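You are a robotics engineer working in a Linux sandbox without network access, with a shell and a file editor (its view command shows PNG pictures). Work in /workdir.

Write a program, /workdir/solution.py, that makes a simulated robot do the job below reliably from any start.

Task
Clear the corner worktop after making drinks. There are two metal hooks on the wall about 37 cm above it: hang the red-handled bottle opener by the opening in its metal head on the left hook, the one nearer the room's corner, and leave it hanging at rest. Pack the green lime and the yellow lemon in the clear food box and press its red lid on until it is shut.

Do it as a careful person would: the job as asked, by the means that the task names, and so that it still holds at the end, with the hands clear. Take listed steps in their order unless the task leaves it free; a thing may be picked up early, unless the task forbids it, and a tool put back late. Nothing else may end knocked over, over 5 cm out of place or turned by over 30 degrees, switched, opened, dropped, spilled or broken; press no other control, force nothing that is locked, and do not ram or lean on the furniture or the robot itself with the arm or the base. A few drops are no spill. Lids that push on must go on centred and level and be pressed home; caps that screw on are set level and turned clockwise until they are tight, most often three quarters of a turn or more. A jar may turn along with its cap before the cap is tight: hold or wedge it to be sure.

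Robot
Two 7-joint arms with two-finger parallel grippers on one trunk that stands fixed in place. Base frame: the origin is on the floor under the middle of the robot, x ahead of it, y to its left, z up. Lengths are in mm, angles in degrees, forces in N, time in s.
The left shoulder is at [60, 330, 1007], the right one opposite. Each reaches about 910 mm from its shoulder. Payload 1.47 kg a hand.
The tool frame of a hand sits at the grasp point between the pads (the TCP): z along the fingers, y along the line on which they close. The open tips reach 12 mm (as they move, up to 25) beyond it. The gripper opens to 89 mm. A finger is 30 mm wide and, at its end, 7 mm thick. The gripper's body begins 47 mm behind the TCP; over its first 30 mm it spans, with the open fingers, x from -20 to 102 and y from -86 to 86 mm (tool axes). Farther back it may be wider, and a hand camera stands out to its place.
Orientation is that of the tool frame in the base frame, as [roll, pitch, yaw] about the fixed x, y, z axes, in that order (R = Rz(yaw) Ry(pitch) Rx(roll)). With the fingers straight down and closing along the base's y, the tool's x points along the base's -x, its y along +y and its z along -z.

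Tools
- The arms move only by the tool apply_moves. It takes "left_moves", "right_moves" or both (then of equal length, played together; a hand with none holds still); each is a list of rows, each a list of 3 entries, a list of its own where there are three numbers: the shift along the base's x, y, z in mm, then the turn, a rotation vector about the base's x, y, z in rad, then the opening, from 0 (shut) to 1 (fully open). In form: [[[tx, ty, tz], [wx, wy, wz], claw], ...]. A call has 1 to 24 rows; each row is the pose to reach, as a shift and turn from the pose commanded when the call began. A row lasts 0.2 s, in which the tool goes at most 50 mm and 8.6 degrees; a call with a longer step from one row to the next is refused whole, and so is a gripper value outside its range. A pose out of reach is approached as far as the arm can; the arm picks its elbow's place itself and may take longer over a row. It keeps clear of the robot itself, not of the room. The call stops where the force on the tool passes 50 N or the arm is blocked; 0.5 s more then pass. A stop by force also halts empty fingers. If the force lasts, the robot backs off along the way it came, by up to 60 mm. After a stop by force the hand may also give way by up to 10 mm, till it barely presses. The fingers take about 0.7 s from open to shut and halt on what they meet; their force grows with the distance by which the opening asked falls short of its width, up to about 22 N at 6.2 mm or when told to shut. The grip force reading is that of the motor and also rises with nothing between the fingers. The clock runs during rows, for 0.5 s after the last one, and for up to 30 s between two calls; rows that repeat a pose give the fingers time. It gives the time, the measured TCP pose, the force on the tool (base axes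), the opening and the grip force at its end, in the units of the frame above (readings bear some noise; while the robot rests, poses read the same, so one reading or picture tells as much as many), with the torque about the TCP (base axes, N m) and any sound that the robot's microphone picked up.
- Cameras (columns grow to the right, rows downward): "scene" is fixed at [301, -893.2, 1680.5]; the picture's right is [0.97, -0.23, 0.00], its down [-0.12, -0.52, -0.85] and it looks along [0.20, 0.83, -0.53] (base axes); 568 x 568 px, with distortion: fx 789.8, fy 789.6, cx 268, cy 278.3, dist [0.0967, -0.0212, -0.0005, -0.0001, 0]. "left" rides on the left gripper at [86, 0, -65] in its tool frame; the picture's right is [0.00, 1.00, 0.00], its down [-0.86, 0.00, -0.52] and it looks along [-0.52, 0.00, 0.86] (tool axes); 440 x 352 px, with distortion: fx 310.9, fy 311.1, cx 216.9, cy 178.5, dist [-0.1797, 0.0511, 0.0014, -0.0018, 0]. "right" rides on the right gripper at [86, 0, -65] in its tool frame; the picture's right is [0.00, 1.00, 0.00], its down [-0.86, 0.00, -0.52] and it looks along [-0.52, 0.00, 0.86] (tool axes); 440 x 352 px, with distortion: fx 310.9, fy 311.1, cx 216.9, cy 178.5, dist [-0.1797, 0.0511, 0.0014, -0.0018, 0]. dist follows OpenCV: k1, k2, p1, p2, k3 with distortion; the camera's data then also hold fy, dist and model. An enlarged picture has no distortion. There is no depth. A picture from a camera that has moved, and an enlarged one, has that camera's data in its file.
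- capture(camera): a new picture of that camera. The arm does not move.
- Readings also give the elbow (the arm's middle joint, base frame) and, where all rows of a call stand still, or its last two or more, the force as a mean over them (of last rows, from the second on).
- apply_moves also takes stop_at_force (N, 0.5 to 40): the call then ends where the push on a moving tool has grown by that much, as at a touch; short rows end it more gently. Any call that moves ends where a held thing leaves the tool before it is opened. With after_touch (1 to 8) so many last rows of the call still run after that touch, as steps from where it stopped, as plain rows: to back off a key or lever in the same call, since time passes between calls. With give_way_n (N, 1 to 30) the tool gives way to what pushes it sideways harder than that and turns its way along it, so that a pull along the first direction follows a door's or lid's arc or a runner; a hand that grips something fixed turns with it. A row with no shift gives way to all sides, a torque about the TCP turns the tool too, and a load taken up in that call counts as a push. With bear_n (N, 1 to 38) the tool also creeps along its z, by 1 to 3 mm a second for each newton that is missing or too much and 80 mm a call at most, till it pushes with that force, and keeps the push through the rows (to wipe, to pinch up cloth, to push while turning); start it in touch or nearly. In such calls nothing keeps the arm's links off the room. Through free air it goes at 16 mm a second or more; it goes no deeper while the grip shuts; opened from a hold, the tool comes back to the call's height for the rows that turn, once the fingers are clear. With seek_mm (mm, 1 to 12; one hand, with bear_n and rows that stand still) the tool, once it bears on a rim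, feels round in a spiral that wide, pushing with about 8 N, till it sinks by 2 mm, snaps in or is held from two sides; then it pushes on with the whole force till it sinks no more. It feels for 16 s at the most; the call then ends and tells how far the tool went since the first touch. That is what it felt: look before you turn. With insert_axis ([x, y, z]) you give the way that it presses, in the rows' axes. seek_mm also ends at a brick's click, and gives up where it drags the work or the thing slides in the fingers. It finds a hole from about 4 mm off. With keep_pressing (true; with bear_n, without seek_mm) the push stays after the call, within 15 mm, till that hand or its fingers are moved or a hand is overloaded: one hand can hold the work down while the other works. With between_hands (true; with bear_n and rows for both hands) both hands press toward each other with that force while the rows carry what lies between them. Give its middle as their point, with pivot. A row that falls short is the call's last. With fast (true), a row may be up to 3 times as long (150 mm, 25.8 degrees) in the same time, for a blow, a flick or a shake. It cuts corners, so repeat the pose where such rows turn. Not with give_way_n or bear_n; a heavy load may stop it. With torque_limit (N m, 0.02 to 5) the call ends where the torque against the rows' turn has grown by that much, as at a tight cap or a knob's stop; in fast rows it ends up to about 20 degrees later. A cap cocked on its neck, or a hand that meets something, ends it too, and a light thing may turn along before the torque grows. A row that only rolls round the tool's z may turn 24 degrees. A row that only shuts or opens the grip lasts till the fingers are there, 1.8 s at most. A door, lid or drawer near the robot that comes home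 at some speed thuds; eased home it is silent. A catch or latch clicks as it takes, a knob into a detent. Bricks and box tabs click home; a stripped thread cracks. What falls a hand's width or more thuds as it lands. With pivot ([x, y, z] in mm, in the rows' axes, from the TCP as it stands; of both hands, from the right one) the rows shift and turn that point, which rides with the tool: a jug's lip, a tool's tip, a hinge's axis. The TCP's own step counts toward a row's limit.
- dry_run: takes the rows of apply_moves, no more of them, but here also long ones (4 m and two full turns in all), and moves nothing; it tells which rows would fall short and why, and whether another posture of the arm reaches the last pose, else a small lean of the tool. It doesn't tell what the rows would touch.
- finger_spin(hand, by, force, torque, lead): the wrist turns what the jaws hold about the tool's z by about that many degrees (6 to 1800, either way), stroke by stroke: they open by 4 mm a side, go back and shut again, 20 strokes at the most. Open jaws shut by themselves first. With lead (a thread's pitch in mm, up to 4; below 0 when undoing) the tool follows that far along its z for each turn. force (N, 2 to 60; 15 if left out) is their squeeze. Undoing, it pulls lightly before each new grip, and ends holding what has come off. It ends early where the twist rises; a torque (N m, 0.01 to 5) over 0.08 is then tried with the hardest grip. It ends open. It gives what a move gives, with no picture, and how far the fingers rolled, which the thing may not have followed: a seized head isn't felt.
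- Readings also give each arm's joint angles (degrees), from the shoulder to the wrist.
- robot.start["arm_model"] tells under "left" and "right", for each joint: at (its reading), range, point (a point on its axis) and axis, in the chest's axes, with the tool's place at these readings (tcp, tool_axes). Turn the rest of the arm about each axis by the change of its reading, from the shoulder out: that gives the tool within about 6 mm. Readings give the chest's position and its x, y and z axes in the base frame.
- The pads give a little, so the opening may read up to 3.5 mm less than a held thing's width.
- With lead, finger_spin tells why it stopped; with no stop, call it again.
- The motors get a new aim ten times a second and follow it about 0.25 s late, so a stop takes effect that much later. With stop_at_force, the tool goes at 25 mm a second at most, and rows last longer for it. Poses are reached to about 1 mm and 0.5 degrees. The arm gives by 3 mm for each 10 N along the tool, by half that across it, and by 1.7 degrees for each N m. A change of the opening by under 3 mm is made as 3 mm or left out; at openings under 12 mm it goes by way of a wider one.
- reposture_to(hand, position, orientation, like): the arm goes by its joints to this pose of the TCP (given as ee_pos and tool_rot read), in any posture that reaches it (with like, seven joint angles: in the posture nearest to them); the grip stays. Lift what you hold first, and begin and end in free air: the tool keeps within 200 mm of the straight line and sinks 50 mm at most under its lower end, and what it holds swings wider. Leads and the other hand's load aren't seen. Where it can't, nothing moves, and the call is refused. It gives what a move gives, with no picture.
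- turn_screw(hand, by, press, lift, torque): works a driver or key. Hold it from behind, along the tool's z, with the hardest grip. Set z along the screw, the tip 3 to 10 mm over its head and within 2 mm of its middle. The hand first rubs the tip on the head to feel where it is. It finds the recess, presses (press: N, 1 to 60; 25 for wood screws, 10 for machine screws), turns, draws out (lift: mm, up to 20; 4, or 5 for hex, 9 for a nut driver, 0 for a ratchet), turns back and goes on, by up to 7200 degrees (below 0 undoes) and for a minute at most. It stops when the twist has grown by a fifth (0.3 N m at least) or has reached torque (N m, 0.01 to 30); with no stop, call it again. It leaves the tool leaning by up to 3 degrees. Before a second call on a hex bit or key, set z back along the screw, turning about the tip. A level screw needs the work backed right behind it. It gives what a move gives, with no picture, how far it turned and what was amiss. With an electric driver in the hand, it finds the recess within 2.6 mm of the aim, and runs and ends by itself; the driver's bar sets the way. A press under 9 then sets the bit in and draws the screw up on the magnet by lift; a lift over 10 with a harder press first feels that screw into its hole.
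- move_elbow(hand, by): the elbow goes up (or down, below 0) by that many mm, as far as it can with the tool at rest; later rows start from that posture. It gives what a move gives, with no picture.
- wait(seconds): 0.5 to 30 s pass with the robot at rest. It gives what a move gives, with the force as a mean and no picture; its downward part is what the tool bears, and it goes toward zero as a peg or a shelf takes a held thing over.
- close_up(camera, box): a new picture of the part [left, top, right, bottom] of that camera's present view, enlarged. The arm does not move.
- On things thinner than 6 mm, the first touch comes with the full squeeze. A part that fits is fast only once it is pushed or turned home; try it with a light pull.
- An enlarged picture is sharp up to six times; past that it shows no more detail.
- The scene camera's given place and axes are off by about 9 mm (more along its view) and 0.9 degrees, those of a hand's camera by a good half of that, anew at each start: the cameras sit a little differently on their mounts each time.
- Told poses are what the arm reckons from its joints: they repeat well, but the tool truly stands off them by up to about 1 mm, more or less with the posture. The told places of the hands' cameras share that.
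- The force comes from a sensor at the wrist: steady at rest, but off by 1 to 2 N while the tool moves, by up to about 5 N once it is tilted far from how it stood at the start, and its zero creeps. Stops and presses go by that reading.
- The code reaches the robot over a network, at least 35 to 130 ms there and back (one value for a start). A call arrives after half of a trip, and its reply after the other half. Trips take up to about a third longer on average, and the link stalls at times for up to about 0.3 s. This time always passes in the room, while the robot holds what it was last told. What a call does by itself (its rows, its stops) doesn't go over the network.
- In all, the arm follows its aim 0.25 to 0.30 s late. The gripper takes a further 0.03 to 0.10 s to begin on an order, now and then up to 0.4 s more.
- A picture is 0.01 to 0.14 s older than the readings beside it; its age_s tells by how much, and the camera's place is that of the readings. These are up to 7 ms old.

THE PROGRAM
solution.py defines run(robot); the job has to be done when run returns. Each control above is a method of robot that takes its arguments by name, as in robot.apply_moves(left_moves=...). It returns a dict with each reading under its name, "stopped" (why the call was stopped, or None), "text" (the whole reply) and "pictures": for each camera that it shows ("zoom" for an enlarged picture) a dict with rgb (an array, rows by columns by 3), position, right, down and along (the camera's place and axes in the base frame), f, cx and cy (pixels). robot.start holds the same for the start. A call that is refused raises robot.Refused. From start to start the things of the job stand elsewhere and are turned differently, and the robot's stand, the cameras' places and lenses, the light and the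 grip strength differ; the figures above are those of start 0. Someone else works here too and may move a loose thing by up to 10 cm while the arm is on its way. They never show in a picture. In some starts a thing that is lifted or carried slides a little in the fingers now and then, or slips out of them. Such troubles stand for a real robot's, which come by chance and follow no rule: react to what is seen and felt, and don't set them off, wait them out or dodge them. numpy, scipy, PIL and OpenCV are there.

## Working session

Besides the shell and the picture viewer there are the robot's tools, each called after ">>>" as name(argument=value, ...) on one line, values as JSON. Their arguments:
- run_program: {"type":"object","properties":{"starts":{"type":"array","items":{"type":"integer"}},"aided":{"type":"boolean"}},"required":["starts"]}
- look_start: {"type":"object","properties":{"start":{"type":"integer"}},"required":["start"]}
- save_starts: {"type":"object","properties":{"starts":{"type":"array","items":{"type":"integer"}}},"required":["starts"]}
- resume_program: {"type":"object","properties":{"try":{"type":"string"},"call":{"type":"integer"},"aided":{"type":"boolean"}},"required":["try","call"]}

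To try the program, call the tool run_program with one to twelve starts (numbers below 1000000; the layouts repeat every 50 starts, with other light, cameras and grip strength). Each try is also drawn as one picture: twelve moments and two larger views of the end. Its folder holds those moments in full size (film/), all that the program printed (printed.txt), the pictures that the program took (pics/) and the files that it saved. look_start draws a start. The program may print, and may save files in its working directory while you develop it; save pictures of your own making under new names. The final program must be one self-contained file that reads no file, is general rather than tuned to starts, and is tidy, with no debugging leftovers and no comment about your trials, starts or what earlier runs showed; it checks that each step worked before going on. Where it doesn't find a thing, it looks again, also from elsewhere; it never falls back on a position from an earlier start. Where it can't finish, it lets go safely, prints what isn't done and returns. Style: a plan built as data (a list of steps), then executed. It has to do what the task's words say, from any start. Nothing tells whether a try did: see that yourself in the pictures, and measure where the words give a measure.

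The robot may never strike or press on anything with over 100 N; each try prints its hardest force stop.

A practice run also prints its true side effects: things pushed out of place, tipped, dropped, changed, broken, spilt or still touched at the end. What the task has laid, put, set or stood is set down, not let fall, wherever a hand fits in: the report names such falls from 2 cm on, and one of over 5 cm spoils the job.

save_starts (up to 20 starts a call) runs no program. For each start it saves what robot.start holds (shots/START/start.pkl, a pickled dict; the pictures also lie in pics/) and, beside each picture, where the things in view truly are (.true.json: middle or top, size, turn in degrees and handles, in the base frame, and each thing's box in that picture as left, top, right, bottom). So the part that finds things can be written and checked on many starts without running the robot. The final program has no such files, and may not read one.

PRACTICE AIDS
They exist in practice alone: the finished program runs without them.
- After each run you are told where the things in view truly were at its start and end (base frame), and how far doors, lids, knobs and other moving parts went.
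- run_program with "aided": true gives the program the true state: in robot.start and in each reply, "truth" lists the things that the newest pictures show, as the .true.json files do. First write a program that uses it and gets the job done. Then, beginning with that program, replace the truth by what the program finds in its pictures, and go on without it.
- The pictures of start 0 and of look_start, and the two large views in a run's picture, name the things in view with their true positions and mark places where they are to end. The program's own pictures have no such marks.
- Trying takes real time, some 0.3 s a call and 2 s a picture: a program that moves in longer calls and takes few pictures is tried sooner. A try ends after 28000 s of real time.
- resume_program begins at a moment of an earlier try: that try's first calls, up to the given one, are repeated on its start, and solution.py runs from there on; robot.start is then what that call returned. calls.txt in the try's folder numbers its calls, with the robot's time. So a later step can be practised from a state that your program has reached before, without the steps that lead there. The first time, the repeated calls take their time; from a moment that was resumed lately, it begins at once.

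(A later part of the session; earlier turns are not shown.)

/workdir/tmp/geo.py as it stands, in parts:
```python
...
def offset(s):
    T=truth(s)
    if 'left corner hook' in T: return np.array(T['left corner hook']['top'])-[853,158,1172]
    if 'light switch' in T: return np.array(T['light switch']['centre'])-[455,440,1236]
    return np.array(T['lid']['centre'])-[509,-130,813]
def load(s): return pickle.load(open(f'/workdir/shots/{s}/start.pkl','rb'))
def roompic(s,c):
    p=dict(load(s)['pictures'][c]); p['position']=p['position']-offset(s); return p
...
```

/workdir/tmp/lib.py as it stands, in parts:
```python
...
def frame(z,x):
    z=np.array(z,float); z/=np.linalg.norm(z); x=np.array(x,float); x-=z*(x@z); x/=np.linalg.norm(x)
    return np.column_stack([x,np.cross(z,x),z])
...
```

View /workdir/tmp/m1.png

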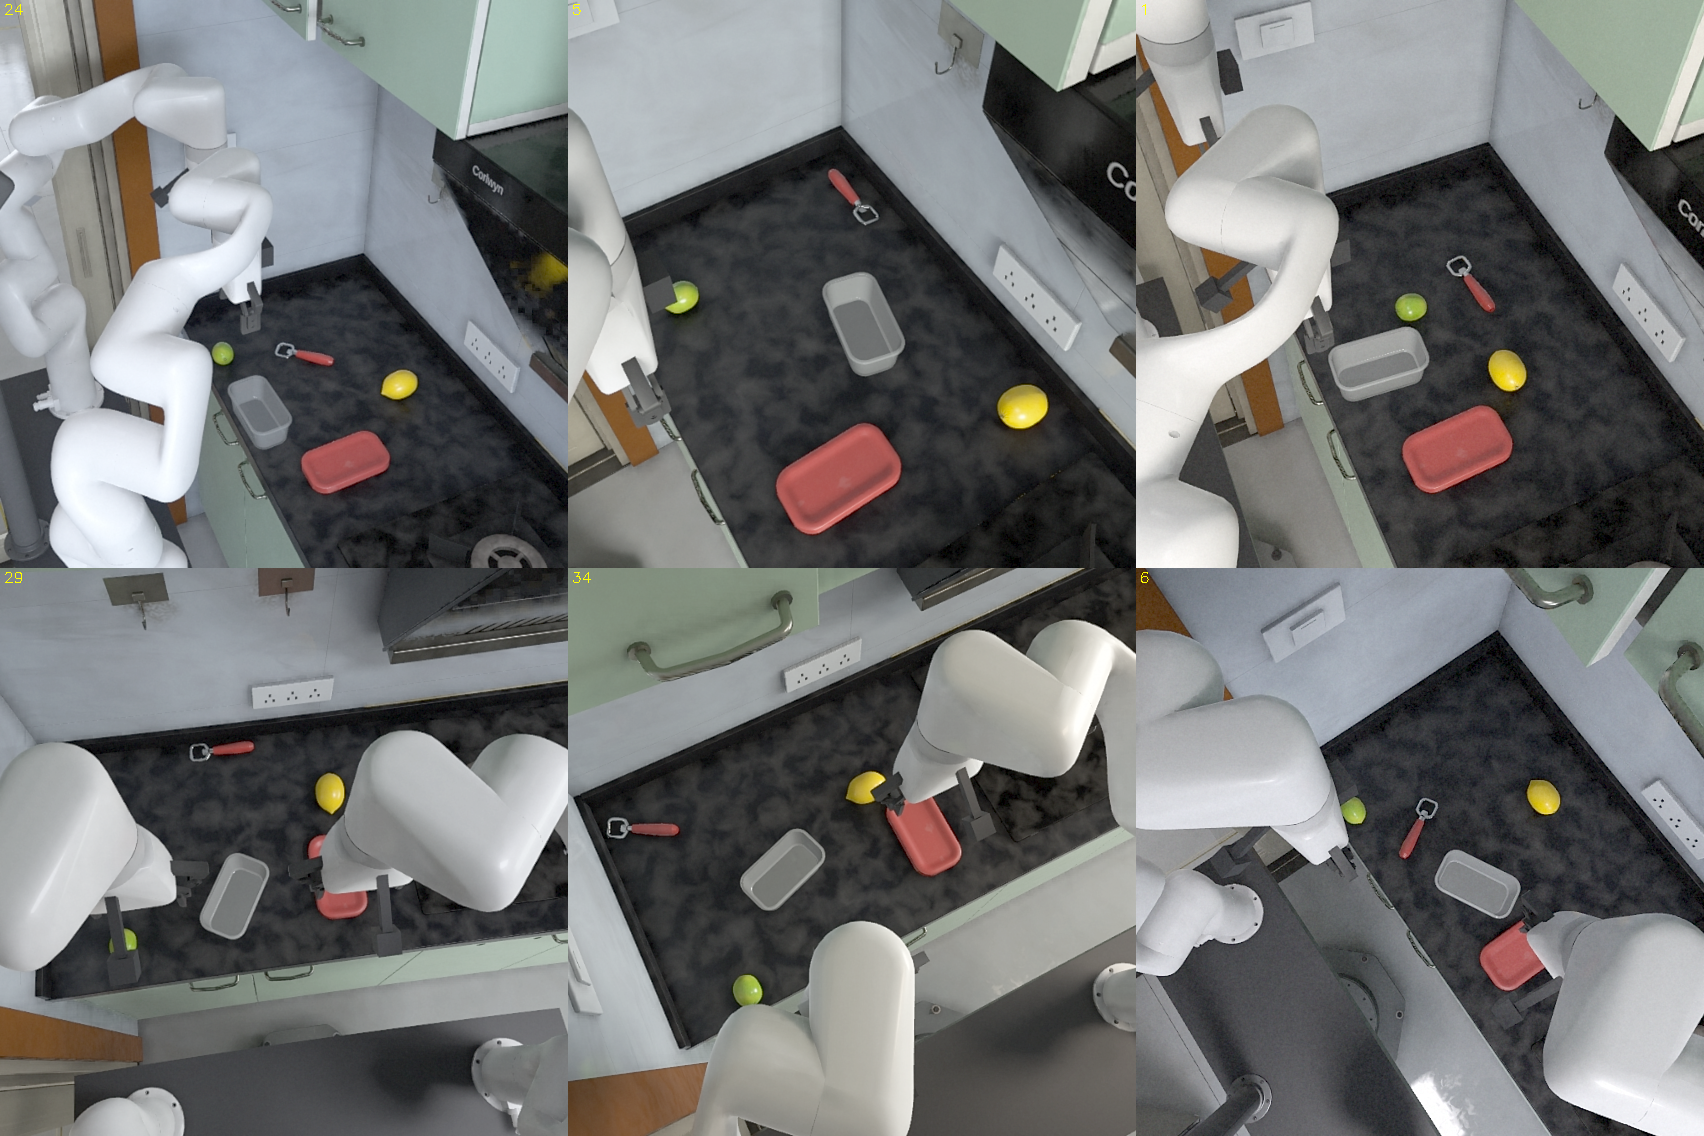

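```bash
cd /workdir && python3 - <<'E'
from tmp.geo import *
P={s:roompic(s,'scene') for s in (24,5,1,29,34,6,39,0)}
print('corner',tri((P[24],363,253),(P[5],842-568,126),(P[1],1490-1136,142),(P[34],573-568,798-568),(P[6],1497-1136,630-568)))
print('cupboard corner',tri((P[24],456,139),(P[5],1062-568,90),(P[1],1652-1136,148)))
print('hood front low corner',tri((P[24],433,158),(P[5],983-568,108),(P[1],1605-1136,153)))
print('hood back low',tri((P[24],535,355),(P[29],390,655-568),(P[34],920-568,607-568)))
print('upstand front',tri((P[29],37,997-568),(P[34],680-568,1048-568)))
print('handle',tri((P[24],327,22),(P[34],640-568,652-568)), tri((P[24],360,42),(P[34],783-568,600-568)))
print('door frame', hit(P[24],135,0,1,455),hit(P[24],92,0,1,455),hit(P[24],160,260,1,455),hit(P[24],125,260,1,455))
print(tri((P[29],143,1033-568),(P[5],660-568,455),(P[1],1283-1136,428)),tri((P[29],143,1063-568),(P[5],625-568,465),(P[1],1255-1136,436)))
print('cupboard edge',hit(P[24],245,0,0,560),hit(P[24],315,42,0,560),hit(P[24],315,42,2,1540),hit(P[6],1592-1136,665-568,2,1540))
print('socket',hit(P[29],253,686-568,0,875),hit(P[29],333,700-568,0,875))
print('switch',hit(P[0],132,62,1,445),hit(P[0],201,99,1,445))
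print('platform',hit(P[29],75,1080-568,2,740),hit(P[29],560,1008-568,2,740), offset(29), offset(6),hit(P[6],1245-1136,1108-568,2,740))
E
```

```text
corner (array([875. , 453.3, 830. ]), [13.0, 2.8, 8.1, 14.7, 23.5])
cupboard corner (array([ 543.2, -279.8, 1590.4]), [10.0, 8.1, 5.3])
hood front low corner (array([ 549.6, -227.3, 1536.3]), [10.2, 7.5, 5.3])
hood back low (array([ 827.8, -243.2, 1065.5]), [13.2, 6.7, 13.6])
upstand front (array([362.7, 487.4, 733.9]), [3.1, 3.1])
handle (array([ 600.6,  218.8, 1562.7]), [22.5, 22.5]) (array([ 593.4,   91.4, 1568.7]), [26.9, 26.9])
door frame [ 333.4  455.  1578.7] [ 252.8  455.  1588.6] [327.4 455.  971.6] [245.  455.  995.9]
(array([312.3, 433.4,  -2.2]), [9.8, 10.6, 19.6]) (array([229.5, 429.4,  35. ]), [5.2, 8.9, 13.8])
cupboard edge [ 560.   460.4 1548. ] [ 560.   145.7 1573.3] [ 599.7  222.8 1540. ] [ 535.6  102.7 1540. ]
socket [875.    4.6 954.7] [ 875.  -162.5  881.1]
switch [ 384.   445.  1280.5] [ 496.7  445.  1208.9]
platform [201.1 411.2 740. ] [ 224.1 -511.5  740. ] [-50.  50.   0.] [ 0. 50.  0.] [-139.3  -64.2  740. ]
```

```bash
mkdir -p /workdir/src && cd /workdir && cat > src/00_head.py <<'E'
"""Hang the bottle opener on the left hook, pack the lime and the lemon, and shut the food box.

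Lengths are in mm. Angles are in radians unless a name or a comment says degrees.
"""
from dataclasses import dataclass, field

import cv2
import numpy as np
from scipy import ndimage
from scipy.optimize import least_squares
from scipy.spatial.transform import Rotation

X, Y, Z = np.eye(3)
SIDES = ("left", "right")


class Setback(Exception):
    """A step did not work out and has to be begun again."""


# ---------------------------------------------------------------- geometry

def unit(v):
    v = np.asarray(v, float)
    return v / np.linalg.norm(v, axis=-1, keepdims=True)


def turn(vector):
    return Rotation.from_rotvec(vector).as_matrix()


def turn_vector(matrix):
    return Rotation.from_matrix(matrix).as_rotvec()


def about(axis, angles):
    """Rotation matrices about the y (1) or z (2) axis, one for each angle."""
    i, j = (axis + 1) % 3, (axis + 2) % 3
    m = np.zeros(np.shape(angles) + (3, 3))
    m[..., axis, axis] = 1
    m[..., i, i] = m[..., j, j] = np.cos(angles)
    m[..., j, i] = np.sin(angles)
    m[..., i, j] = -m[..., j, i]
    return m


def heading(angle):
    return np.array([np.cos(angle), np.sin(angle), 0.0])


def wrap(angle, period=2 * np.pi):
    return (angle + period / 2) % period - period / 2


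def axes(z, x):
    """A rotation matrix with this z axis and an x axis as near to x as can be."""
    z = unit(z)
    x = unit(x - z * np.dot(x, z))
    return np.column_stack([x, np.cross(z, x), z])


@dataclass
class Pose:
    p: np.ndarray
    R: np.ndarray = field(default_factory=lambda: np.eye(3))

    def __matmul__(self, other):
        return Pose(self.p + self.R @ other.p, self.R @ other.R)

    def inverse(self):
        return Pose(-self.R.T @ self.p, self.R.T)

    def outer(self, points):
        return np.asarray(points, float) @ self.R.T + self.p

    def inner(self, points):
        return (np.asarray(points, float) - self.p) @ self.R

    def shifted(self, shift):
        return Pose(self.p + shift, self.R)

    def backed(self, distance):
        return self.shifted(-distance * self.R[:, 2])

    def toward(self, other, part):
        return Pose(self.p + part * (other.p - self.p), turn(part * turn_vector(other.R @ self.R.T)) @ self.R)

    @property
    def yaw(self):
        return np.arctan2(self.R[1, 0], self.R[0, 0])


def level(p, yaw):
    return Pose(np.asarray(p, float), about(2, yaw))


def chain(a, b, radius, count):
    """A row of balls (x, y, z, radius) from a to b."""
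    return np.column_stack([np.linspace(a, b, count), np.full(count, float(radius))])


def box_distance(points, low, high):
    d = np.maximum(np.asarray(low) - points, points - np.asarray(high))
    return np.linalg.norm(np.maximum(d, 0), axis=-1) + np.minimum(d.max(axis=-1), 0)

E
cat > src/10_arm.py <<'E'

# ---------------------------------------------------------------- the robot's body

# Balls that cover the links of the straight right arm, from its shoulder: (joint they ride on, balls).
LINK_BALLS = [
    (0, chain((0, 0, -200), (0, 0, 0), 54, 4)),
    (1, chain((0, 72, 0), (0, 72, 70), 48, 2)),
    (1, chain((0, 45, 115), (0, 0, 160), 50, 2)),
    (2, chain((10, 0, 215), (52, 0, 293), 52, 3)),
    (3, chain((52, -80, 293), (-20, -80, 390), 45, 4)),
    (3, chain((-25, -35, 400), (-25, 0, 410), 46, 2)),
    (3, chain((-25, 0, 450), (-25, 0, 490), 46, 2)),
    (4, chain((-25, -35, 530), (-25, -68, 575), 38, 2)),
    (4, chain((-25, -66, 610), (-25, -62, 638), 41, 2)),
    (5, chain((-25, 0, 635), (-101, 0, 625), 46, 3)),
    (5, chain((-101, 0, 665), (-101, 0, 735), 43, 3)),
]
# The gripper's body, the box on its back and the camera on its stalk, in the tool frame.
PALM_BALLS = np.vstack([
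    chain((0, -30, -110), (0, 30, -110), 36, 3),
    chain((0, -36, -70), (0, 36, -70), 25, 4),
    chain((-50, 0, -125), (-50, 0, -95), 26, 2),
    chain((50, 0, -125), (70, 0, -92), 12, 3),
    [(88, 0, -68, 24)],
])
FULL_OPENING = 88.8
CAMERA_MOUNT = Pose(np.array([86.0, 0, -65]), axes([-0.518, 0, 0.855], Y))


def tip_reach(opening):
    """How far the finger tips stand beyond the tool's centre point at this opening."""
    return 25 - 13 * (opening / FULL_OPENING) ** 2


def hand_balls(opening):
    tip, balls = tip_reach(opening), [PALM_BALLS]
    for s in (-1, 1):
        y = s * opening / 2
        balls += [chain((-11, y + 4 * s, tip - 4), (11, y + 4 * s, tip - 4), 4.5, 3),
                  chain((-9, y + 5 * s, tip - 20), (9, y + 5 * s, tip - 20), 7, 2),
                  chain((0, y + 12 * s, tip - 40), (0, y + 22 * s, tip - 65), 18, 2)]
    return np.vstack(balls)


class Kinematics:
    """One arm: joints about z and y by turns, with offsets at the elbow and the wrist."""

    def __init__(self, start, side):
        model = start["arm_model"][side]
        points, spins, tcp = np.array(model["point"]), unit(model["axis"]), np.array(model["tcp"])
        for i, angle in enumerate(np.radians(model["at"])):
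            back = turn(-angle * spins[i])
            tcp = points[i] + back @ (tcp - points[i])
            points[i + 1:] = points[i] + (points[i + 1:] - points[i]) @ back.T
            spins[i + 1:] = spins[i + 1:] @ back.T
        self.signs = np.sign(spins.sum(axis=1))
        self.shoulder = points[0] + start["chest position"]
        self.points = (np.vstack([points, tcp]) - points[0]) * [1, 0, 1]
        self.tool_axes = np.diag([-1.0, -1, 1])
        self.low, self.high = np.radians(model["range"]).T
        mirror = [1, 1 if side == "right" else -1, 1, 1]
        self.ball_link = np.concatenate([[link] * len(balls) for link, balls in LINK_BALLS])
        self.balls = np.vstack([balls for _, balls in LINK_BALLS]) * mirror

    def frames(self, q):
        """For postures (n, 7): each link's turn (n, 7, 3, 3) and each joint's place with the tool's (n, 8, 3)."""
        turns, places = np.empty((len(q), 7, 3, 3)), np.empty((len(q), 8, 3))
        places[:, 0], R = self.shoulder, np.eye(3)
        for i in range(7):
            R = turns[:, i] = R @ about(2 - i % 2, self.signs[i] * q[:, i])
            places[:, i + 1] = places[:, i] + R @ (self.points[i + 1] - self.points[i])
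        return turns, places

    def pose(self, q):
        turns, places = self.frames(q[None])
        return Pose(places[0, 7], turns[0, 6] @ self.tool_axes)

    def body(self, q, tool_balls):
        """Centres (n, balls, 3) and radii of the links' balls followed by the tool's."""
        turns, places = self.frames(q)
        k = self.ball_link
        links = places[:, k] + np.einsum("nkij,kj->nki", turns[:, k], self.balls[:, :3] - self.points[k])
        tool = places[:, 7:] + (tool_balls[:, :3] @ self.tool_axes) @ turns[:, 6].transpose(0, 2, 1)
        return np.concatenate([links, tool], axis=1), np.concatenate([self.balls[:, 3], tool_balls[:, 3]])

    def jacobian(self, q):
        """The Jacobian with lengths in units of 300 mm, and the tool's places and axes."""
        turns, places = self.frames(q)
        spins = np.stack([turns[:, i, :, 2 - i % 2] * self.signs[i] for i in range(7)], axis=1)
        sweep = np.cross(spins, places[:, 7:] - places[:, :7]) / 300
        return np.concatenate([sweep, spins], axis=2).transpose(0, 2, 1), places[:, 7], turns[:, 6] @ self.tool_axes

    def agility(self, q):
        """How far postures are from a singular one."""
        return np.linalg.svd(self.jacobian(q)[0], compute_uv=False)[:, -1]

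    def slack(self, q):
        return np.minimum(q - self.low, self.high - q).min(axis=-1)

    def track(self, q, goal):
        """The nearest postures that reach the goal, and which of them do."""
        for _ in range(4):
            J, p, R = self.jacobian(q)
            error = np.hstack([(goal.p - p) / 300, turn_vector(goal.R @ R.transpose(0, 2, 1))])
            Jt = J.transpose(0, 2, 1)
            q = q + (Jt @ np.linalg.solve(J @ Jt + 1e-4 * np.eye(6), error[..., None]))[..., 0]
        return q, np.linalg.norm(error, axis=1) < 0.005

    def postures(self, goal):
        """Postures that reach the goal, found in closed form for a sweep of the last joint."""
        upper, fore = self.points[3], self.points[4] - self.points[3]
        t7 = np.radians(np.arange(-170, 171, 2.0))
        R6 = goal.R @ self.tool_axes @ about(2, -t7)
        wrist = goal.p - self.shoulder - R6 @ (self.points[7] - self.points[5])
        span = ((wrist ** 2).sum(axis=1) - upper @ upper - fore @ fore) / (2 * np.sqrt(upper @ upper * (fore @ fore)))
        t4 = np.arctan2(upper[0], upper[2]) - np.arctan2(fore[0], fore[2]) + np.arccos(np.clip(span, -1, 1))
        w4, w6 = about(1, -t4) @ upper + fore, np.einsum("nji,nj->ni", R6, wrist)
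        lean = w4[:, 2] / np.hypot(w6[:, 0], w6[:, 2])
        ok = (np.abs(span) < 1) & (np.abs(lean) < 1)
        t4, t7, R6, wrist, w4, w6, lean = (a[ok] for a in (t4, t7, R6, wrist, w4, w6, lean))
        found = []
        for elbow in (-1, 1):
            t6 = elbow * np.arccos(lean) - np.arctan2(w6[:, 0], w6[:, 2])
            R5 = R6 @ about(1, -t6)
            w5 = np.einsum("nji,nj->ni", R5, wrist)
            t5 = np.arctan2(0, w4[:, 0]) - np.arctan2(w5[:, 1], w5[:, 0])
            R3 = R5 @ about(2, -t5) @ about(1, -t4)
            for s in (-1, 1):
                t1, t3 = np.arctan2(s * R3[:, 1, 2], s * R3[:, 0, 2]), np.arctan2(s * R3[:, 2, 1], -s * R3[:, 2, 0])
                found.append(np.column_stack([t1, s * np.arccos(np.clip(R3[:, 2, 2], -1, 1)), t3, t4, t5, t6, t7]))
        q = wrap(np.vstack(found) * self.signs)
        return q[self.slack(q) > np.radians(6)]

E
cat > src/20_room.py <<'E'

# ---------------------------------------------------------------- the kitchen

# The room's frame has its origin on the worktop in the corner, x into the back wall, y into the side wall.
WORKTOP_HEIGHT = 800.0
WORKTOP_DEPTH = 532.0
UPSTAND_HEIGHT = 30.0
FAR = 3000.0
FURNITURE = [
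    ((-WORKTOP_DEPTH, -FAR, -FAR), (FAR, FAR, 0)),          # worktop
    ((0, -FAR, -FAR), (FAR, FAR, FAR)),                     # back wall
    ((-560, 0, -FAR), (FAR, FAR, FAR)),                     # side wall
    ((-16, -FAR, 0), (FAR, FAR, UPSTAND_HEIGHT)),           # upstands
    ((-WORKTOP_DEPTH, -16, 0), (FAR, FAR, UPSTAND_HEIGHT)),
    ((-645, -12, -FAR), (-545, FAR, FAR)),                  # door frame
    ((-FAR, 35, -FAR), (-600, FAR, FAR)),                   # sliding door
    ((-500, -20, 385), (-365, FAR, 490)),                   # light switch
    ((-14, -625, 70), (FAR, -440, 165)),                    # sockets
    ((-375, -FAR, 730), (FAR, FAR, FAR)),                   # wall cupboards
    ((-440, -FAR, 0), (FAR, -770, 70)),                     # hob
]
HOOD_SIDE = -672.0
HOOD_FACE = (np.array([-60.0, 0, 250]), unit([-0.86, 0, -0.51]))
ROBOT_STAND = [((-250, -480, 0), (215, 480, 745)), ((-190, -100, 0), (-90, 100, 2000))]


def furniture_distance(points):
    """Distance from points in the room's frame to the nearest fixed thing."""
    hood = np.maximum.reduce([points[..., 1] - HOOD_SIDE, (points - HOOD_FACE[0]) @ HOOD_FACE[1],
                              HOOD_FACE[0][2] - points[..., 2], -375 - points[..., 0]])
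    return np.minimum.reduce([hood] + [box_distance(points, *box) for box in FURNITURE])

E
cat > src/30_plan.py <<'E'

# ---------------------------------------------------------------- motion planning

LINK_MARGIN = 8.0


class Space:
    """The free space of one arm, with a given opening and load, among given obstacles."""

    def __init__(self, kin, room, blocks, other_arm, opening, load=None):
        self.kin, self.room, self.blocks, self.other_arm = kin, room, blocks, other_arm
        self.tool = hand_balls(opening) if load is None else np.vstack([hand_balls(opening), load])
        links = kin.ball_link
        self.margin = np.concatenate([np.where(links > 0, LINK_MARGIN, -50), np.zeros(len(self.tool))])
        rank = np.concatenate([links, np.full(len(self.tool), 7)])
        self.pairs = np.nonzero(rank[:, None] - rank[None] >= 3)
        self.moving = rank >= 2

    def obstacle_distance(self, points):
        d = furniture_distance(self.room.inner(points))
        for pose, half in self.blocks:
            d = np.minimum(d, box_distance(pose.inner(points), -half, half))
        return d

    def tool_clearance(self, pose):
        return (self.obstacle_distance(pose.outer(self.tool[:, :3])) - self.tool[:, 3]).min()

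    def clearances(self, q):
        """For postures (n, 7): the room left round the links, and round the tool."""
        centres, radii = self.kin.body(q, self.tool)
        d = self.obstacle_distance(centres) - radii - self.margin
        c, r = centres[:, self.moving], radii[self.moving]
        stand = np.minimum.reduce([box_distance(c, *box) for box in ROBOT_STAND]) - r
        o = self.other_arm[:, :3]
        square = (c ** 2).sum(axis=2)[..., None] + (o ** 2).sum(axis=1) - 2 * c @ o.T
        other = (np.sqrt(np.maximum(square, 0)) - self.other_arm[:, 3]).min(axis=2) - r - 20
        i, j = self.pairs
        own = np.linalg.norm(centres[:, i] - centres[:, j], axis=2) - radii[i] - radii[j]
        n = len(self.kin.balls)
        body = np.minimum.reduce([d[:, :n].min(axis=1), stand.min(axis=1), other.min(axis=1), own.min(axis=1) + 10])
        return body, d[:, n:].min(axis=1)

    def clearance(self, q):
        return np.minimum(*self.clearances(q))

    def follow(self, q, poses):
        """Carry postures straight through the poses: where they end, the links' least room, the least agility."""
        room, agility = self.clearances(q)[0], self.kin.agility(q)
        for a, b in zip(poses, poses[1:]):
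            steps = int(max(np.linalg.norm(b.p - a.p) / 30, np.linalg.norm(turn_vector(b.R @ a.R.T)) / 0.15)) + 1
            for k in range(1, steps + 1):
                q, reached = self.kin.track(q, a.toward(b, k / steps))
                usable = reached & (self.kin.slack(q) > np.radians(5))
                room = np.minimum(room, np.where(usable, self.clearances(q)[0], -FAR))
                agility = np.minimum(agility, self.kin.agility(q))
        return q, room, agility

    def best_posture(self, poses, near):
        """The best posture at the first pose from which the others follow in straight lines: (cost, posture)."""
        q = self.kin.postures(poses[-1])
        if len(q):
            q = q[self.clearances(q)[0] > 0]
        if not len(q):
            return np.inf, None
        q = q[np.argsort(self.posture_cost(q, self.clearances(q)[0], self.kin.agility(q), near))[:24]]
        q, room, agility = self.follow(q, poses[::-1])
        cost = np.where((room > 0) & (agility > 0.035), self.posture_cost(q, room, agility, near), np.inf)
        return cost.min(), q[cost.argmin()]

    def posture_cost(self, q, room, agility, near):
        return (3 * np.maximum(1 - room / 45, 0) ** 2 + 3 * np.maximum(1 - agility / 0.2, 0) ** 2
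                + np.maximum(1 - self.kin.slack(q) / 0.45, 0) ** 2
                + 0.12 * np.abs(q - near) @ [1, 1, 1, 1, 1, 1, 0.5] + 0.3 * np.maximum(np.abs(q[:, 2]) - 1, 0)
                + 0.3 * np.maximum(np.abs(q[:, 4]) - 1.5, 0))

    def route(self, start, goal, rng):
        """A list of postures from start to goal with free straight joint moves between them, or None."""
        ends = np.array([start, goal])
        end_room = self.clearance(ends)
        for margin, tries in ((30, 150), (15, 400), (5, 800)):
            def free(a, b):
                q = np.linspace(a, b, int(np.abs(b - a).max() / 0.035) + 2)
                away = np.linalg.norm(q[:, None] - ends, axis=2)
                need = np.minimum(margin, (end_room - 1.5 + 25 * away).min(axis=1))
                return all((self.clearance(q[part]) >= need[part]).all() for part in (np.s_[::-5], np.s_[:]))

            path = [start, goal] if free(start, goal) else self.grow_trees(start, goal, free, tries, rng)
            if path:
                return self.straighten(path, free, rng)
        return None

    def grow_trees(self, start, goal, free, tries, rng):
        trees = [[[start]], [[goal]]]

        def reach(tree, target, limit):
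            branch = min(tree, key=lambda nodes: np.linalg.norm(nodes[-1] - target))
            gap = target - branch[-1]
            node = branch[-1] + gap * min(1, limit / max(np.linalg.norm(gap), 1e-9))
            if free(branch[-1], node):
                tree.append(branch + [node])
                return tree[-1]

        for k in range(tries):
            sample = start + rng.random() * (goal - start) + rng.normal(size=7) * rng.uniform(0.1, 0.9)
            grown = reach(trees[k % 2], np.clip(sample, self.kin.low + 0.1, self.kin.high - 0.1), 0.6)
            joined = grown and reach(trees[1 - k % 2], grown[-1], np.inf)
            if joined:
                path = grown + joined[-2::-1]
                return path[::-1] if k % 2 else path
            if grown:
                reach(trees[1 - k % 2], grown[-1], 0.6)
        return None

    @staticmethod
    def straighten(path, free, rng):
        for _ in range(30 if len(path) > 2 else 0):
            i, j = np.sort(rng.choice(len(path) - 1, 2, replace=False))
            a, b = (path[k] + rng.random() * (path[k + 1] - path[k]) for k in (i, j))
            if free(a, b):
                path = path[:i + 1] + [a, b] + path[j + 1:]
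        lean = [path[0]]
        while len(path) > 1:
            j = next(j for j in range(len(path) - 1, 0, -1) if j == 1 or free(path[0], path[j]))
            path = path[j:]
            lean.append(path[0])
        return lean

E
cat > tmp/t1.py <<'E'
import pickle,time
exec(''.join(open(f'/workdir/src/{n}.py').read() for n in ['00_head','10_arm','20_room','30_plan']))
import sys; sys.path.insert(0,'/workdir/tmp')
import geo
np.set_printoptions(precision=1,suppress=True,linewidth=150)
def trueroom(s):
    if s%50==39: 
        R=about(2,np.radians(-45)); return Pose(np.array([856.5,-491,800])+R@np.array([877-853,452-158,0]),R)
    return Pose(np.array([877,452,800.])+geo.offset(s%50))
def spaces(s):
    d=geo.load(s); K={x:Kin for x in SIDES}
if __name__=='__main__':
  for s in range(50):
    d=geo.load(s); K={x:Kinematics(d,x) for x in SIDES}; q={x:np.radians(d[x+'_joint angles']) for x in SIDES}
    out=[]
    for x,o in (SIDES,SIDES[::-1]):
        c,r=K[o].body(q[o][None],hand_balls(88)); S=Space(K[x],trueroom(s),[],np.column_stack([c[0],r]),88)
        P=K[x].pose(q[x]); t=time.time(); Q=K[x].postures(P); t1=time.time()
        err=max(np.linalg.norm(K[x].pose(a).p-P.p) for a in Q[::7])
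        cl=S.clearances(Q); t2=time.time()
        cc,rr=K[x].body(q[x][None],S.tool); dd=S.obstacle_distance(cc)[0]-rr
        out.append(f"{x} fkerr {np.linalg.norm(P.p-d[x+'_ee_pos']):.1f} n {len(Q)} cl {np.array(S.clearances(q[x][None])).ravel()} room {dd.min():.0f}@{dd.argmin()} ag {K[x].agility(q[x][None])[0]:.2f}")
    if s<8 or s in (13,16,39): print(s,*out, f'{err:.2f} {t1-t:.4f} {t2-t1:.4f}')
E
python3 tmp/t1.py
```

```text
0 left fkerr 0.6 n 118 cl [ 19.3 168.1] room 27@11 ag 0.31 right fkerr 0.3 n 91 cl [ 51.3 155.1] room 152@25 ag 0.27 0.19 0.0004 0.0114
1 left fkerr 0.6 n 129 cl [  5.3 173.7] room 13@11 ag 0.32 right fkerr 0.7 n 105 cl [ 67.  188.7] room 147@25 ag 0.34 0.12 0.0004 0.0135
2 left fkerr 0.3 n 198 cl [-33.8 144.9] room -26@11 ag 0.42 right fkerr 0.2 n 89 cl [ 81.5 153.8] room 90@25 ag 0.29 0.07 0.0004 0.0107
3 left fkerr 0.2 n 193 cl [-29.2 131. ] room -21@11 ag 0.37 right fkerr 0.5 n 99 cl [ 85.7 186.9] room 144@25 ag 0.33 0.17 0.0003 0.0105
4 left fkerr 0.5 n 208 cl [ -6.5 179.2] room 2@11 ag 0.40 right fkerr 0.8 n 72 cl [-23.   72.9] room -15@25 ag 0.12 0.10 0.0005 0.0078
5 left fkerr 0.7 n 115 cl [-31.7 146.5] room -24@11 ag 0.28 right fkerr 0.3 n 110 cl [ 86.2 186.8] room 143@25 ag 0.32 0.05 0.0004 0.0135
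6 left fkerr 0.5 n 160 cl [  2.4 161.1] room 10@11 ag 0.35 right fkerr 0.5 n 69 cl [-2.1 91. ] room 6@25 ag 0.15 0.01 0.0004 0.0085
7 left fkerr 0.2 n 142 cl [-29.2 145.5] room -21@11 ag 0.34 right fkerr 0.6 n 88 cl [ 86.1 200.6] room 198@25 ag 0.28 0.10 0.0004 0.0108
13 left fkerr 0.5 n 240 cl [-12.6 158.2] room -5@14 ag 0.45 right fkerr 0.2 n 91 cl [ 34.6 125. ] room 43@25 ag 0.24 0.03 0.0003 0.0092
16 left fkerr 0.3 n 135 cl [-2.8 38.4] room 5@25 ag 0.30 right fkerr 0.3 n 92 cl [ 33.2 110.5] room 41@25 ag 0.27 0.04 0.0003 0.0109
39 left fkerr 0.4 n 68 cl [ 83.  183.8] room 172@14 ag 0.08 right fkerr 0.2 n 149 cl [ 79.6 227.4] room 115@0 ag 0.29 0.11 0.0005 0.0190
```

```bash
cd /workdir && cat > tmp/t2.py <<'E'
from t1 import *
C=[(0,'left',[-5.9,4.4,9.2,104.7,-4.8,88.7,-175.4]),(0,'left',[-59.5,9.3,81.5,100.5,-53.9,29.8,-126.2]),(10,'left',[28.1,-46.1,-2.8,143.0,-50.0,24.8,-122.6]),(24,'left',[44.6,-28.1,-22.2,85.9,-12.8,120.0,-163.1]),(13,'left',[67.6,-38.5,-20.7,99.4,-12.0,103.1,-153.1]),(13,'right',[0.3,-25.4,-0.8,98.6,3.1,80.9,0.6]),(13,'right',[4.9,-25.3,-1.5,107.1,2.4,70.1,1.5])]
def show(s,x,q,tag=''):
    d=geo.load(s); K=Kinematics(d,x); c,r=K.body(np.radians([q]),hand_balls(88)); c=trueroom(s).inner(c[0]); dd=furniture_distance(c)-r
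    print(tag,s,x,*[f'#{i} {c[i]} r{r[i]:.0f} d{dd[i]:.0f} ymax {c[i,1]+r[i]:.0f};' for i in np.argsort(dd)[:2]])
for c in C: show(*c,'contact')
for s in (2,3,5,7,13,23,25,36,43): show(s,'left',geo.load(s)['left_joint angles'])
for s in (4,6,32,34): show(s,'right',geo.load(s)['right_joint angles'])
E
cd tmp && python3 t2.py; grep -h left ../runs/008_start13/printed.txt | head -3 | cut -c1-260 | grep ^left
```

```text
contact 0 left #14 [-622.4  -49.   531. ] r45 d-8 ymax -4; #13 [-660.7  -46.9  518.9] r45 d-7 ymax -2;
contact 0 left #13 [-644.7  -49.9  515.8] r45 d-7 ymax -5; #12 [-679.6  -38.7  499.2] r45 d-1 ymax 6;
contact 10 left #11 [-934.6   34.3  445.6] r45 d-44 ymax 79; #12 [-902.9   19.5  465.5] r45 d-30 ymax 65;
contact 24 left #11 [-838.    30.5  474.5] r45 d-40 ymax 75; #12 [-820.9   29.9  511. ] r45 d-40 ymax 75;
contact 13 left #13 [-659.3  -50.3  520.1] r45 d-4 ymax -5; #12 [-676.7  -41.5  484.9] r45 d-2 ymax 4;
contact 13 right #41 [-264.2 -880.3  578.3] r24 d-16 ymax -856; #25 [-426.  -888.4  710. ] r46 d9 ymax -842;
contact 13 right #41 [-238.8 -853.7  539.3] r24 d-18 ymax -830; #40 [-265.9 -855.7  552. ] r12 d11 ymax -844;
 2 left #11 [-756.3   15.8  451.6] r45 d-26 ymax 61; #12 [-738.1    8.6  486.8] r45 d-19 ymax 54;
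 3 left #11 [-762.6   11.2  449.2] r45 d-21 ymax 56; #12 [-749.1    8.5  487.1] r45 d-19 ymax 54;
 5 left #11 [-823.7   13.7  500.5] r45 d-24 ymax 59; #12 [-814.4    7.   539.1] r45 d-17 ymax 52;
 7 left #11 [-830.4   11.2  483. ] r45 d-21 ymax 56; #12 [-813.6    4.1  518.9] r45 d-14 ymax 49;
 13 left #14 [-680.3  -31.6  544.6] r45 d-5 ymax 13; #11 [-729.9  -15.2  435.7] r45 d5 ymax 30;
 23 left #11 [-837.5   17.4  480.8] r45 d-27 ymax 62; #12 [-822.3   12.1  517.7] r45 d-22 ymax 57;
 25 left #11 [-830.4    9.3  483.8] r45 d-19 ymax 54; #12 [-813.     1.4  519.3] r45 d-11 ymax 46;
 36 left #11 [-748.8  -31.8  501.6] r45 d22 ymax 13; #12 [-736.4  -41.9  538.6] r45 d32 ymax 3;
 43 left #11 [-852.7    9.   456.6] r45 d-19 ymax 54; #12 [-836.4    3.5  493. ] r45 d-13 ymax 48;
 4 right #25 [-365.6 -541.7  699. ] r46 d-15 ymax -496; #24 [-395.5 -565.2  694. ] r46 d-5 ymax -519;
 6 right #25 [-417.1 -555.   699.6] r46 d6 ymax -509; #22 [-439.3 -648.8  690.1] r41 d35 ymax -608;
 32 right #25 [-364.2 -525.7  698.5] r46 d-15 ymax -480; #24 [-393.7 -549.8  693.6] r46 d-5 ymax -504;
 34 right #25 [-416.1 -491.1  699.6] r46 d5 ymax -445; #22 [-434.5 -585.7  690.1] r41 d31 ymax -545;
left t 4.6 cmd [ 330.  200. 1250.] at [ 329.8  199.9 1250.1] [179.8, 0.0, -180.0] F [-0.1, -0.4, 0.0] T [0.04, -0.02, -0.01] w 88.9 0.0 q [63.4, -25.8, -22.5, 90.5, -10.6, 113.4, -141.2] None 
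left t 6.1 cmd [ 250.   189.8 1289.9] at [ 312.8  196.9 1259.1] [-172.5, 10.5, 163.6] F [0.1, -0.1, -0.1] T [0.02, 0.01, -0.01] w 88.9 0.0 q [66.8, -39.4, -20.2, 100.8, -12.3, 103.3, -151.8] stopped in row 5 (left hand): the arm was blocked (forearm on somethi
```

```bash
cd /workdir && sed -i 's/((-645, -12, -FAR)/((-645, -8, -FAR)/; s/((-FAR, 35, -FAR)/((-FAR, 70, -FAR)/; s/((-375, -FAR, 730)/((-375, -FAR, 748)/' src/20_room.py && cat > src/40_drive.py <<'E'

# ---------------------------------------------------------------- moving the arms

class Arm:
    """One arm with its hand: readings, planned joint moves and straight tool moves."""

    def __init__(self, cell, side):
        self.cell, self.side = cell, side
        self.kin = Kinematics(cell.robot.start, side)
        self.aim = self.read("width")
        self.load = None

    def read(self, name):
        return np.array(self.cell.readings[f"{self.side}_{name}"], float)

    @property
    def pose(self):
        return Pose(self.read("ee_pos"), Rotation.from_euler("xyz", self.read("tool_rot"), degrees=True).as_matrix())

    @property
    def q(self):
        return np.radians(self.read("joint angles"))

    @property
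    def other(self):
        return self.cell.arms[SIDES[self.side == "left"]]

    def balls(self, q=None):
        centres, radii = self.kin.body((self.q if q is None else q)[None], hand_balls(self.read("width")))
        return np.column_stack([centres[0], radii])

    def space(self, opening=None, load=None, ignore=()):
        return Space(self.kin, self.cell.room, self.cell.blocks(ignore), self.other.balls(),
                     self.read("width") if opening is None else opening, self.load if load is None else load)

    def rows(self, rows, **options):
        """Play rows of (shift, turn vector) with the opening last asked for."""
        claw = float(np.clip(self.aim / FULL_OPENING, 0, 1))
        moves = [[np.round(shift, 2).tolist(), np.round(spin, 5).tolist(), claw] for shift, spin in rows]
        return self.cell.call("apply_moves", **{f"{self.side}_moves": moves}, **options)

    def grip(self, opening):
        self.aim = opening
        return self.rows([(np.zeros(3), np.zeros(3))] * 3)

    def glide(self, goal, step=25.0, **options):
        """Go straight to the goal, by that many mm a row. Gives the reason if the move was stopped."""
        while True:
            shift, spin = goal.p - self.pose.p, turn_vector(goal.R @ self.pose.R.T)
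            count = int(max(np.linalg.norm(shift) / step, np.linalg.norm(spin) / 0.1)) + 1
            stopped = self.rows([(shift * k / count, spin * k / count) for k in range(1, min(count, 24) + 1)], **options)
            if stopped or count <= 24:
                return stopped

    def hop(self, q):
        goal = self.kin.pose(q)
        angles = Rotation.from_matrix(goal.R).as_euler("xyz", degrees=True)
        return self.cell.call("reposture_to", hand=self.side, position=goal.p.tolist(), orientation=angles.tolist(),
                              like=np.degrees(q).tolist())

    def travel(self, q, ignore=()):
        """Go to a posture by a planned way through free air."""
        path = self.space(ignore=ignore).route(self.q, q, self.cell.rng)
        if path is None:
            raise Setback(f"the {self.side} arm finds no free way")
        for a, b in zip(path, path[1:]):
            count = next(n for n in range(1, 20) if n == 19 or self.bow(a, b, n) < 25)
            for k in range(1, count + 1):
                stopped = self.hop(a + (b - a) * k / count)
                if stopped:
                    raise Setback(f"the {self.side} arm was stopped on its way: {stopped}")

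    def bow(self, a, b, count):
        """How far the tool strays from straight lines when a joint move is cut in so many parts."""
        places = self.kin.frames(np.linspace(a, b, 2 * count + 1))[1][:, 7]
        return np.linalg.norm(places[1::2] - (places[:-1:2] + places[2::2]) / 2, axis=1).max()

E
cat > tmp/dev.py <<'E'

import pickle
np.set_printoptions(precision=1,suppress=True,linewidth=170)
class Cell:
    def __init__(s,robot,room):
        s.robot=robot; s.readings=dict(robot.start); s.room=room; s.rng=np.random.default_rng(0); s.log=[]; s.things=[]
        s.arms={x:Arm(s,x) for x in SIDES}
    def blocks(s,ignore=()): return [b for n,b in s.things if n not in ignore]
    def call(s,name,**kw):
        rep=getattr(s.robot,name)(**kw); s.readings.update(rep); s.rep=rep
        extra={k:v for k,v in rep.items() if not k.startswith(('left_','right_','chest','truth','text','pictures','stopped','taken','right joints','left joints')) and k!='t'}
        if name=='reposture_to':
            d=np.array(rep[kw['hand']+'_joint angles'])-kw['like']
            if abs(d).max()>3: print('  hop dev',np.array(kw['like']),d)
        if extra or rep['stopped']: print('  !',name,rep.get('t'),rep['stopped'],extra)
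        return rep['stopped']
    def shot(s,tag,cam,box=None):
        rep=s.robot.capture(camera=cam) if box is None else s.robot.close_up(camera=cam,box=box)
        s.log.append((tag,list(rep['pictures'].values())[0],{k:v for k,v in s.readings.items() if k!='pictures'},rep.get('truth')))
        pickle.dump((s.robot.start,s.log),open('log.pkl','wb'))
def goto(arm,poses,then=(),ignore=()):
    S=arm.space(ignore=ignore); best=(np.inf,None,None)
    for P in poses:
        if S.tool_clearance(P)<3: continue
        c,q=S.best_posture([P]+[f(P) for f in then],arm.q)
        if c<best[0]: best=(c,q,P)
    if best[1] is None: print('NO POSE',poses[0].p); return None
    arm.travel(best[1],ignore); print(arm.side,'t',arm.cell.readings['t'],'cost %.2f'%best[0],arm.pose.p,np.degrees(arm.q)); return best[2]
def views(target,along,dist,rolls=range(0,360,30)):
    along=unit(along); base=axes(along,np.cross(along,Z+0.01*X))
    return [Pose(np.array(target)-along*dist,base@about(2,np.radians(r)))@CAMERA_MOUNT.inverse() for r in rolls]
def glide(arm,P,**kw):
    pred=arm.space().follow(arm.q[None],[arm.pose,P]); st=arm.glide(P,**kw)
    print(' glide',arm.side,arm.pose.p,'F',arm.read('force'),'dq',np.degrees(arm.q-pred[0][0]) if not st else '','ag %.2f'%pred[2][0]); return st
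def touch(arm,P,depth=40,force=3,ignore=()):
    if not isinstance(P,list): P=[P]
    P=goto(arm,[p.backed(20) for p in P],[lambda p:p.backed(-depth)],ignore)
    if P is None: return
    glide(arm,P.backed(-depth),step=2,stop_at_force=force); Q=arm.pose; print('  TOUCH',Q.p,'tip',Q.p+25*Q.R[:,2],arm.read('force'))
    glide(arm,P)
E
cat > tmp/mk.sh <<'E'
#!/bin/bash
# build an experiment: core + dev helpers + stdin
cd /workdir; cat src/00_head.py src/10_arm.py src/20_room.py src/30_plan.py src/40_drive.py tmp/dev.py - > solution.py
E
chmod +x tmp/mk.sh; tmp/mk.sh <<'E'
def run(robot):
    room=Pose(np.array([877-50,452+50,800.])); c=Cell(robot,room); L,R=c.arms['left'],c.arms['right']
    c.things=[('all',(Pose(np.array([500,100,830.])),np.array([400,500,35])))]
    R.travel(np.radians([-10,-30,0,100,0,90,0]))
    goto(L,views([200,-330,1230],[-0.15,-1,0],650)); c.shot('a','left')
    for q in ([-10,-30,0,100,0,90,90],[-20,-30,0,100,-90,90,0],[-40,-30,0,100,90,90,0],[-90,-20,0,90,0,90,0],[-10,40,-85,60,0,20,0]):
        R.travel(np.radians(q)); c.shot('a','left')
    P=goto(R,[Pose(np.array([450,-230,1050.]),axes(-Z,-X))])
    goto(L,views(P.p+[0,0,60],[0,-1,0],400)); box=[110,66,330,286]; c.shot('h','left',box)
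    glide(R,Pose(P.p,axes(-Z,-Y))); c.shot('h','left',box)
    for w in (65,45,22,0):
        R.grip(w); print(R.read('width')); c.shot('h','left',box)
    goto(R,views(room.outer([-350,-700,700]),[1,0.6,0.6],400)); c.shot('r','right')
    R.travel(np.radians([-10,-30,0,100,0,90,0]))
    goto(L,views(room.outer([-350,-700,600]),[0.3,-1,0.4],500)); c.shot('r','left')
    goto(L,views(room.outer([-350,-300,750]),[1,0,0.8],400)); c.shot('r','left')
    L.grip(0)
    touch(L,[Pose(room.outer([-25,-200,250]),axes(X,heading(a)+Z)) for a in (0,)]+[Pose(room.outer([-25,-200,250]),axes(X,-Z))])
    goto(R,[Pose(room.outer([-450,-800,400]),axes(-Z,-X))])
    touch(L,[Pose(room.outer([-350,-25,200]),axes(Y,x)) for x in (X,-X,Z,-Z)])
    c.things=[]
    touch(L,[Pose(room.outer([-250,-200,25]),axes(-Z,-X))])
E
```

```text
(no output)
```

>>> run_program(starts=[18])

```text
start 18: the program crashed; ended at 8 s after 5 calls; force stops 0; side effects: none; picture: runs/009_start18/film.png
truly, at the start (base frame, mm): bottle opener middle [518.0, 436.0, 812.0], turned -162.0 degrees; left corner hook top [803.0, 208.0, 1172.0], turned -90.0 degrees; lime middle [370.0, 373.0, 823.0], turned 5.0 degrees; food box middle [386.0, 63.0, 830.0], turned 173.0 degrees; lemon middle [671.0, 39.0, 828.0], turned -2.0 degrees
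truly, at the end (base frame, mm): bottle opener middle [518.0, 436.0, 812.0], turned -162.0 degrees; lime middle [370.0, 373.0, 823.0], turned 5.0 degrees; food box middle [386.0, 63.0, 830.0], turned 173.0 degrees; lemon middle [671.0, 39.0, 828.0], turned -2.0 degrees
  hop dev [  62.    -1.   -38.3   99.7  -24.5  122.9 -119.2] [-5.5  0.3  5.2 -0.2  0.2 -0.  -0.3]
  hop dev [ 62.8  26.7 -54.7 105.4 -37.9 133.3 -95.9] [-2.8 -1.4  3.3 -0.4 -0.3  1.2  1.7]
Traceback (most recent call last):
  File "solution.py", line 519, in run
    goto(L,views([200,-330,1230],[-0.15,-1,0],650)); c.shot('a','left')
    ~~~~^^^^^^^^^^^^^^^^^^^^^^^^^^^^^^^^^^^^^^^^^^^
  File "solution.py", line 502, in goto
    arm.travel(best[1],ignore); print(arm.side,'t',arm.cell.readings['t'],'cost %.2f'%best[0],arm.pose.p,np.degrees(arm.q)); return best[2]
    ~~~~~~~~~~^^^^^^^^^^^^^^^^
  File "solution.py", line 466, in travel
    stopped = self.hop(a + (b - a) * k / count)
  File "solution.py", line 455, in hop
    return self.cell.call("reposture_to", hand=self.side, position=goal.p.tolist(), orientation=angles.tolist(),
           ~~~~~~~~~~~~~~^^^^^^^^^^^^^^^^^^^^^^^^^^^^^^^^^^^^^^^^^^^^^^^^^^^^^^^^^^^^^^^^^^^^^^^^^^^^^^^^^^^^^^^
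  File "solution.py", line 484, in call
    rep=getattr(s.robot,name)(**kw); s.readings.update(rep); s.rep=rep
Refused: it found no way there; nothing moved
```

```bash
cd /workdir && tmp/mk.sh <<'E'
def run(robot):
    room=Pose(np.array([877+50,452,800.])); c=Cell(robot,room); L,R=c.arms['left'],c.arms['right']
    c.things=[('all',(Pose(np.array([600,100,830.])),np.array([300,500,35])))]
    base=np.array([-90,-10,0,80,0,90,0.]); R.travel(np.radians(base))
    def sweep(q,j,step,end):
        q=q.copy(); R.hop(np.radians(q)); q0=q.copy()
        while (end-q[j])*step>0:
            q[j]+=step
            try: R.hop(np.radians(q)); why=None if abs(np.degrees(R.q)-q)[3:].max()<8 else 'other'
            except robot.Refused as e: why='refused'
            if why: break
        S=R.space(); cc,rr=R.kin.body(np.radians(q)[None],S.tool); i,k=S.pairs; own=np.linalg.norm(cc[0,i]-cc[0,k],axis=1)-rr[i]-rr[k]; m=own.argmin()
        print('SWEEP',q,why,'own %.0f'%own[m],i[m],k[m],np.degrees(R.q)); R.hop(np.radians(q0))
    for q7 in (0,45,90,135,165,-45,-90,-135,-165):
        q=base.copy(); q[6]=q7; q[5]=110; sweep(q,5,6,172)
        q[5]=-20; sweep(q,5,-8,-88)
    q=base.copy(); q[1]=-50; q[3]=130; q[5]=20; sweep(q,3,5,175)
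E
```

```text
(no output)
```

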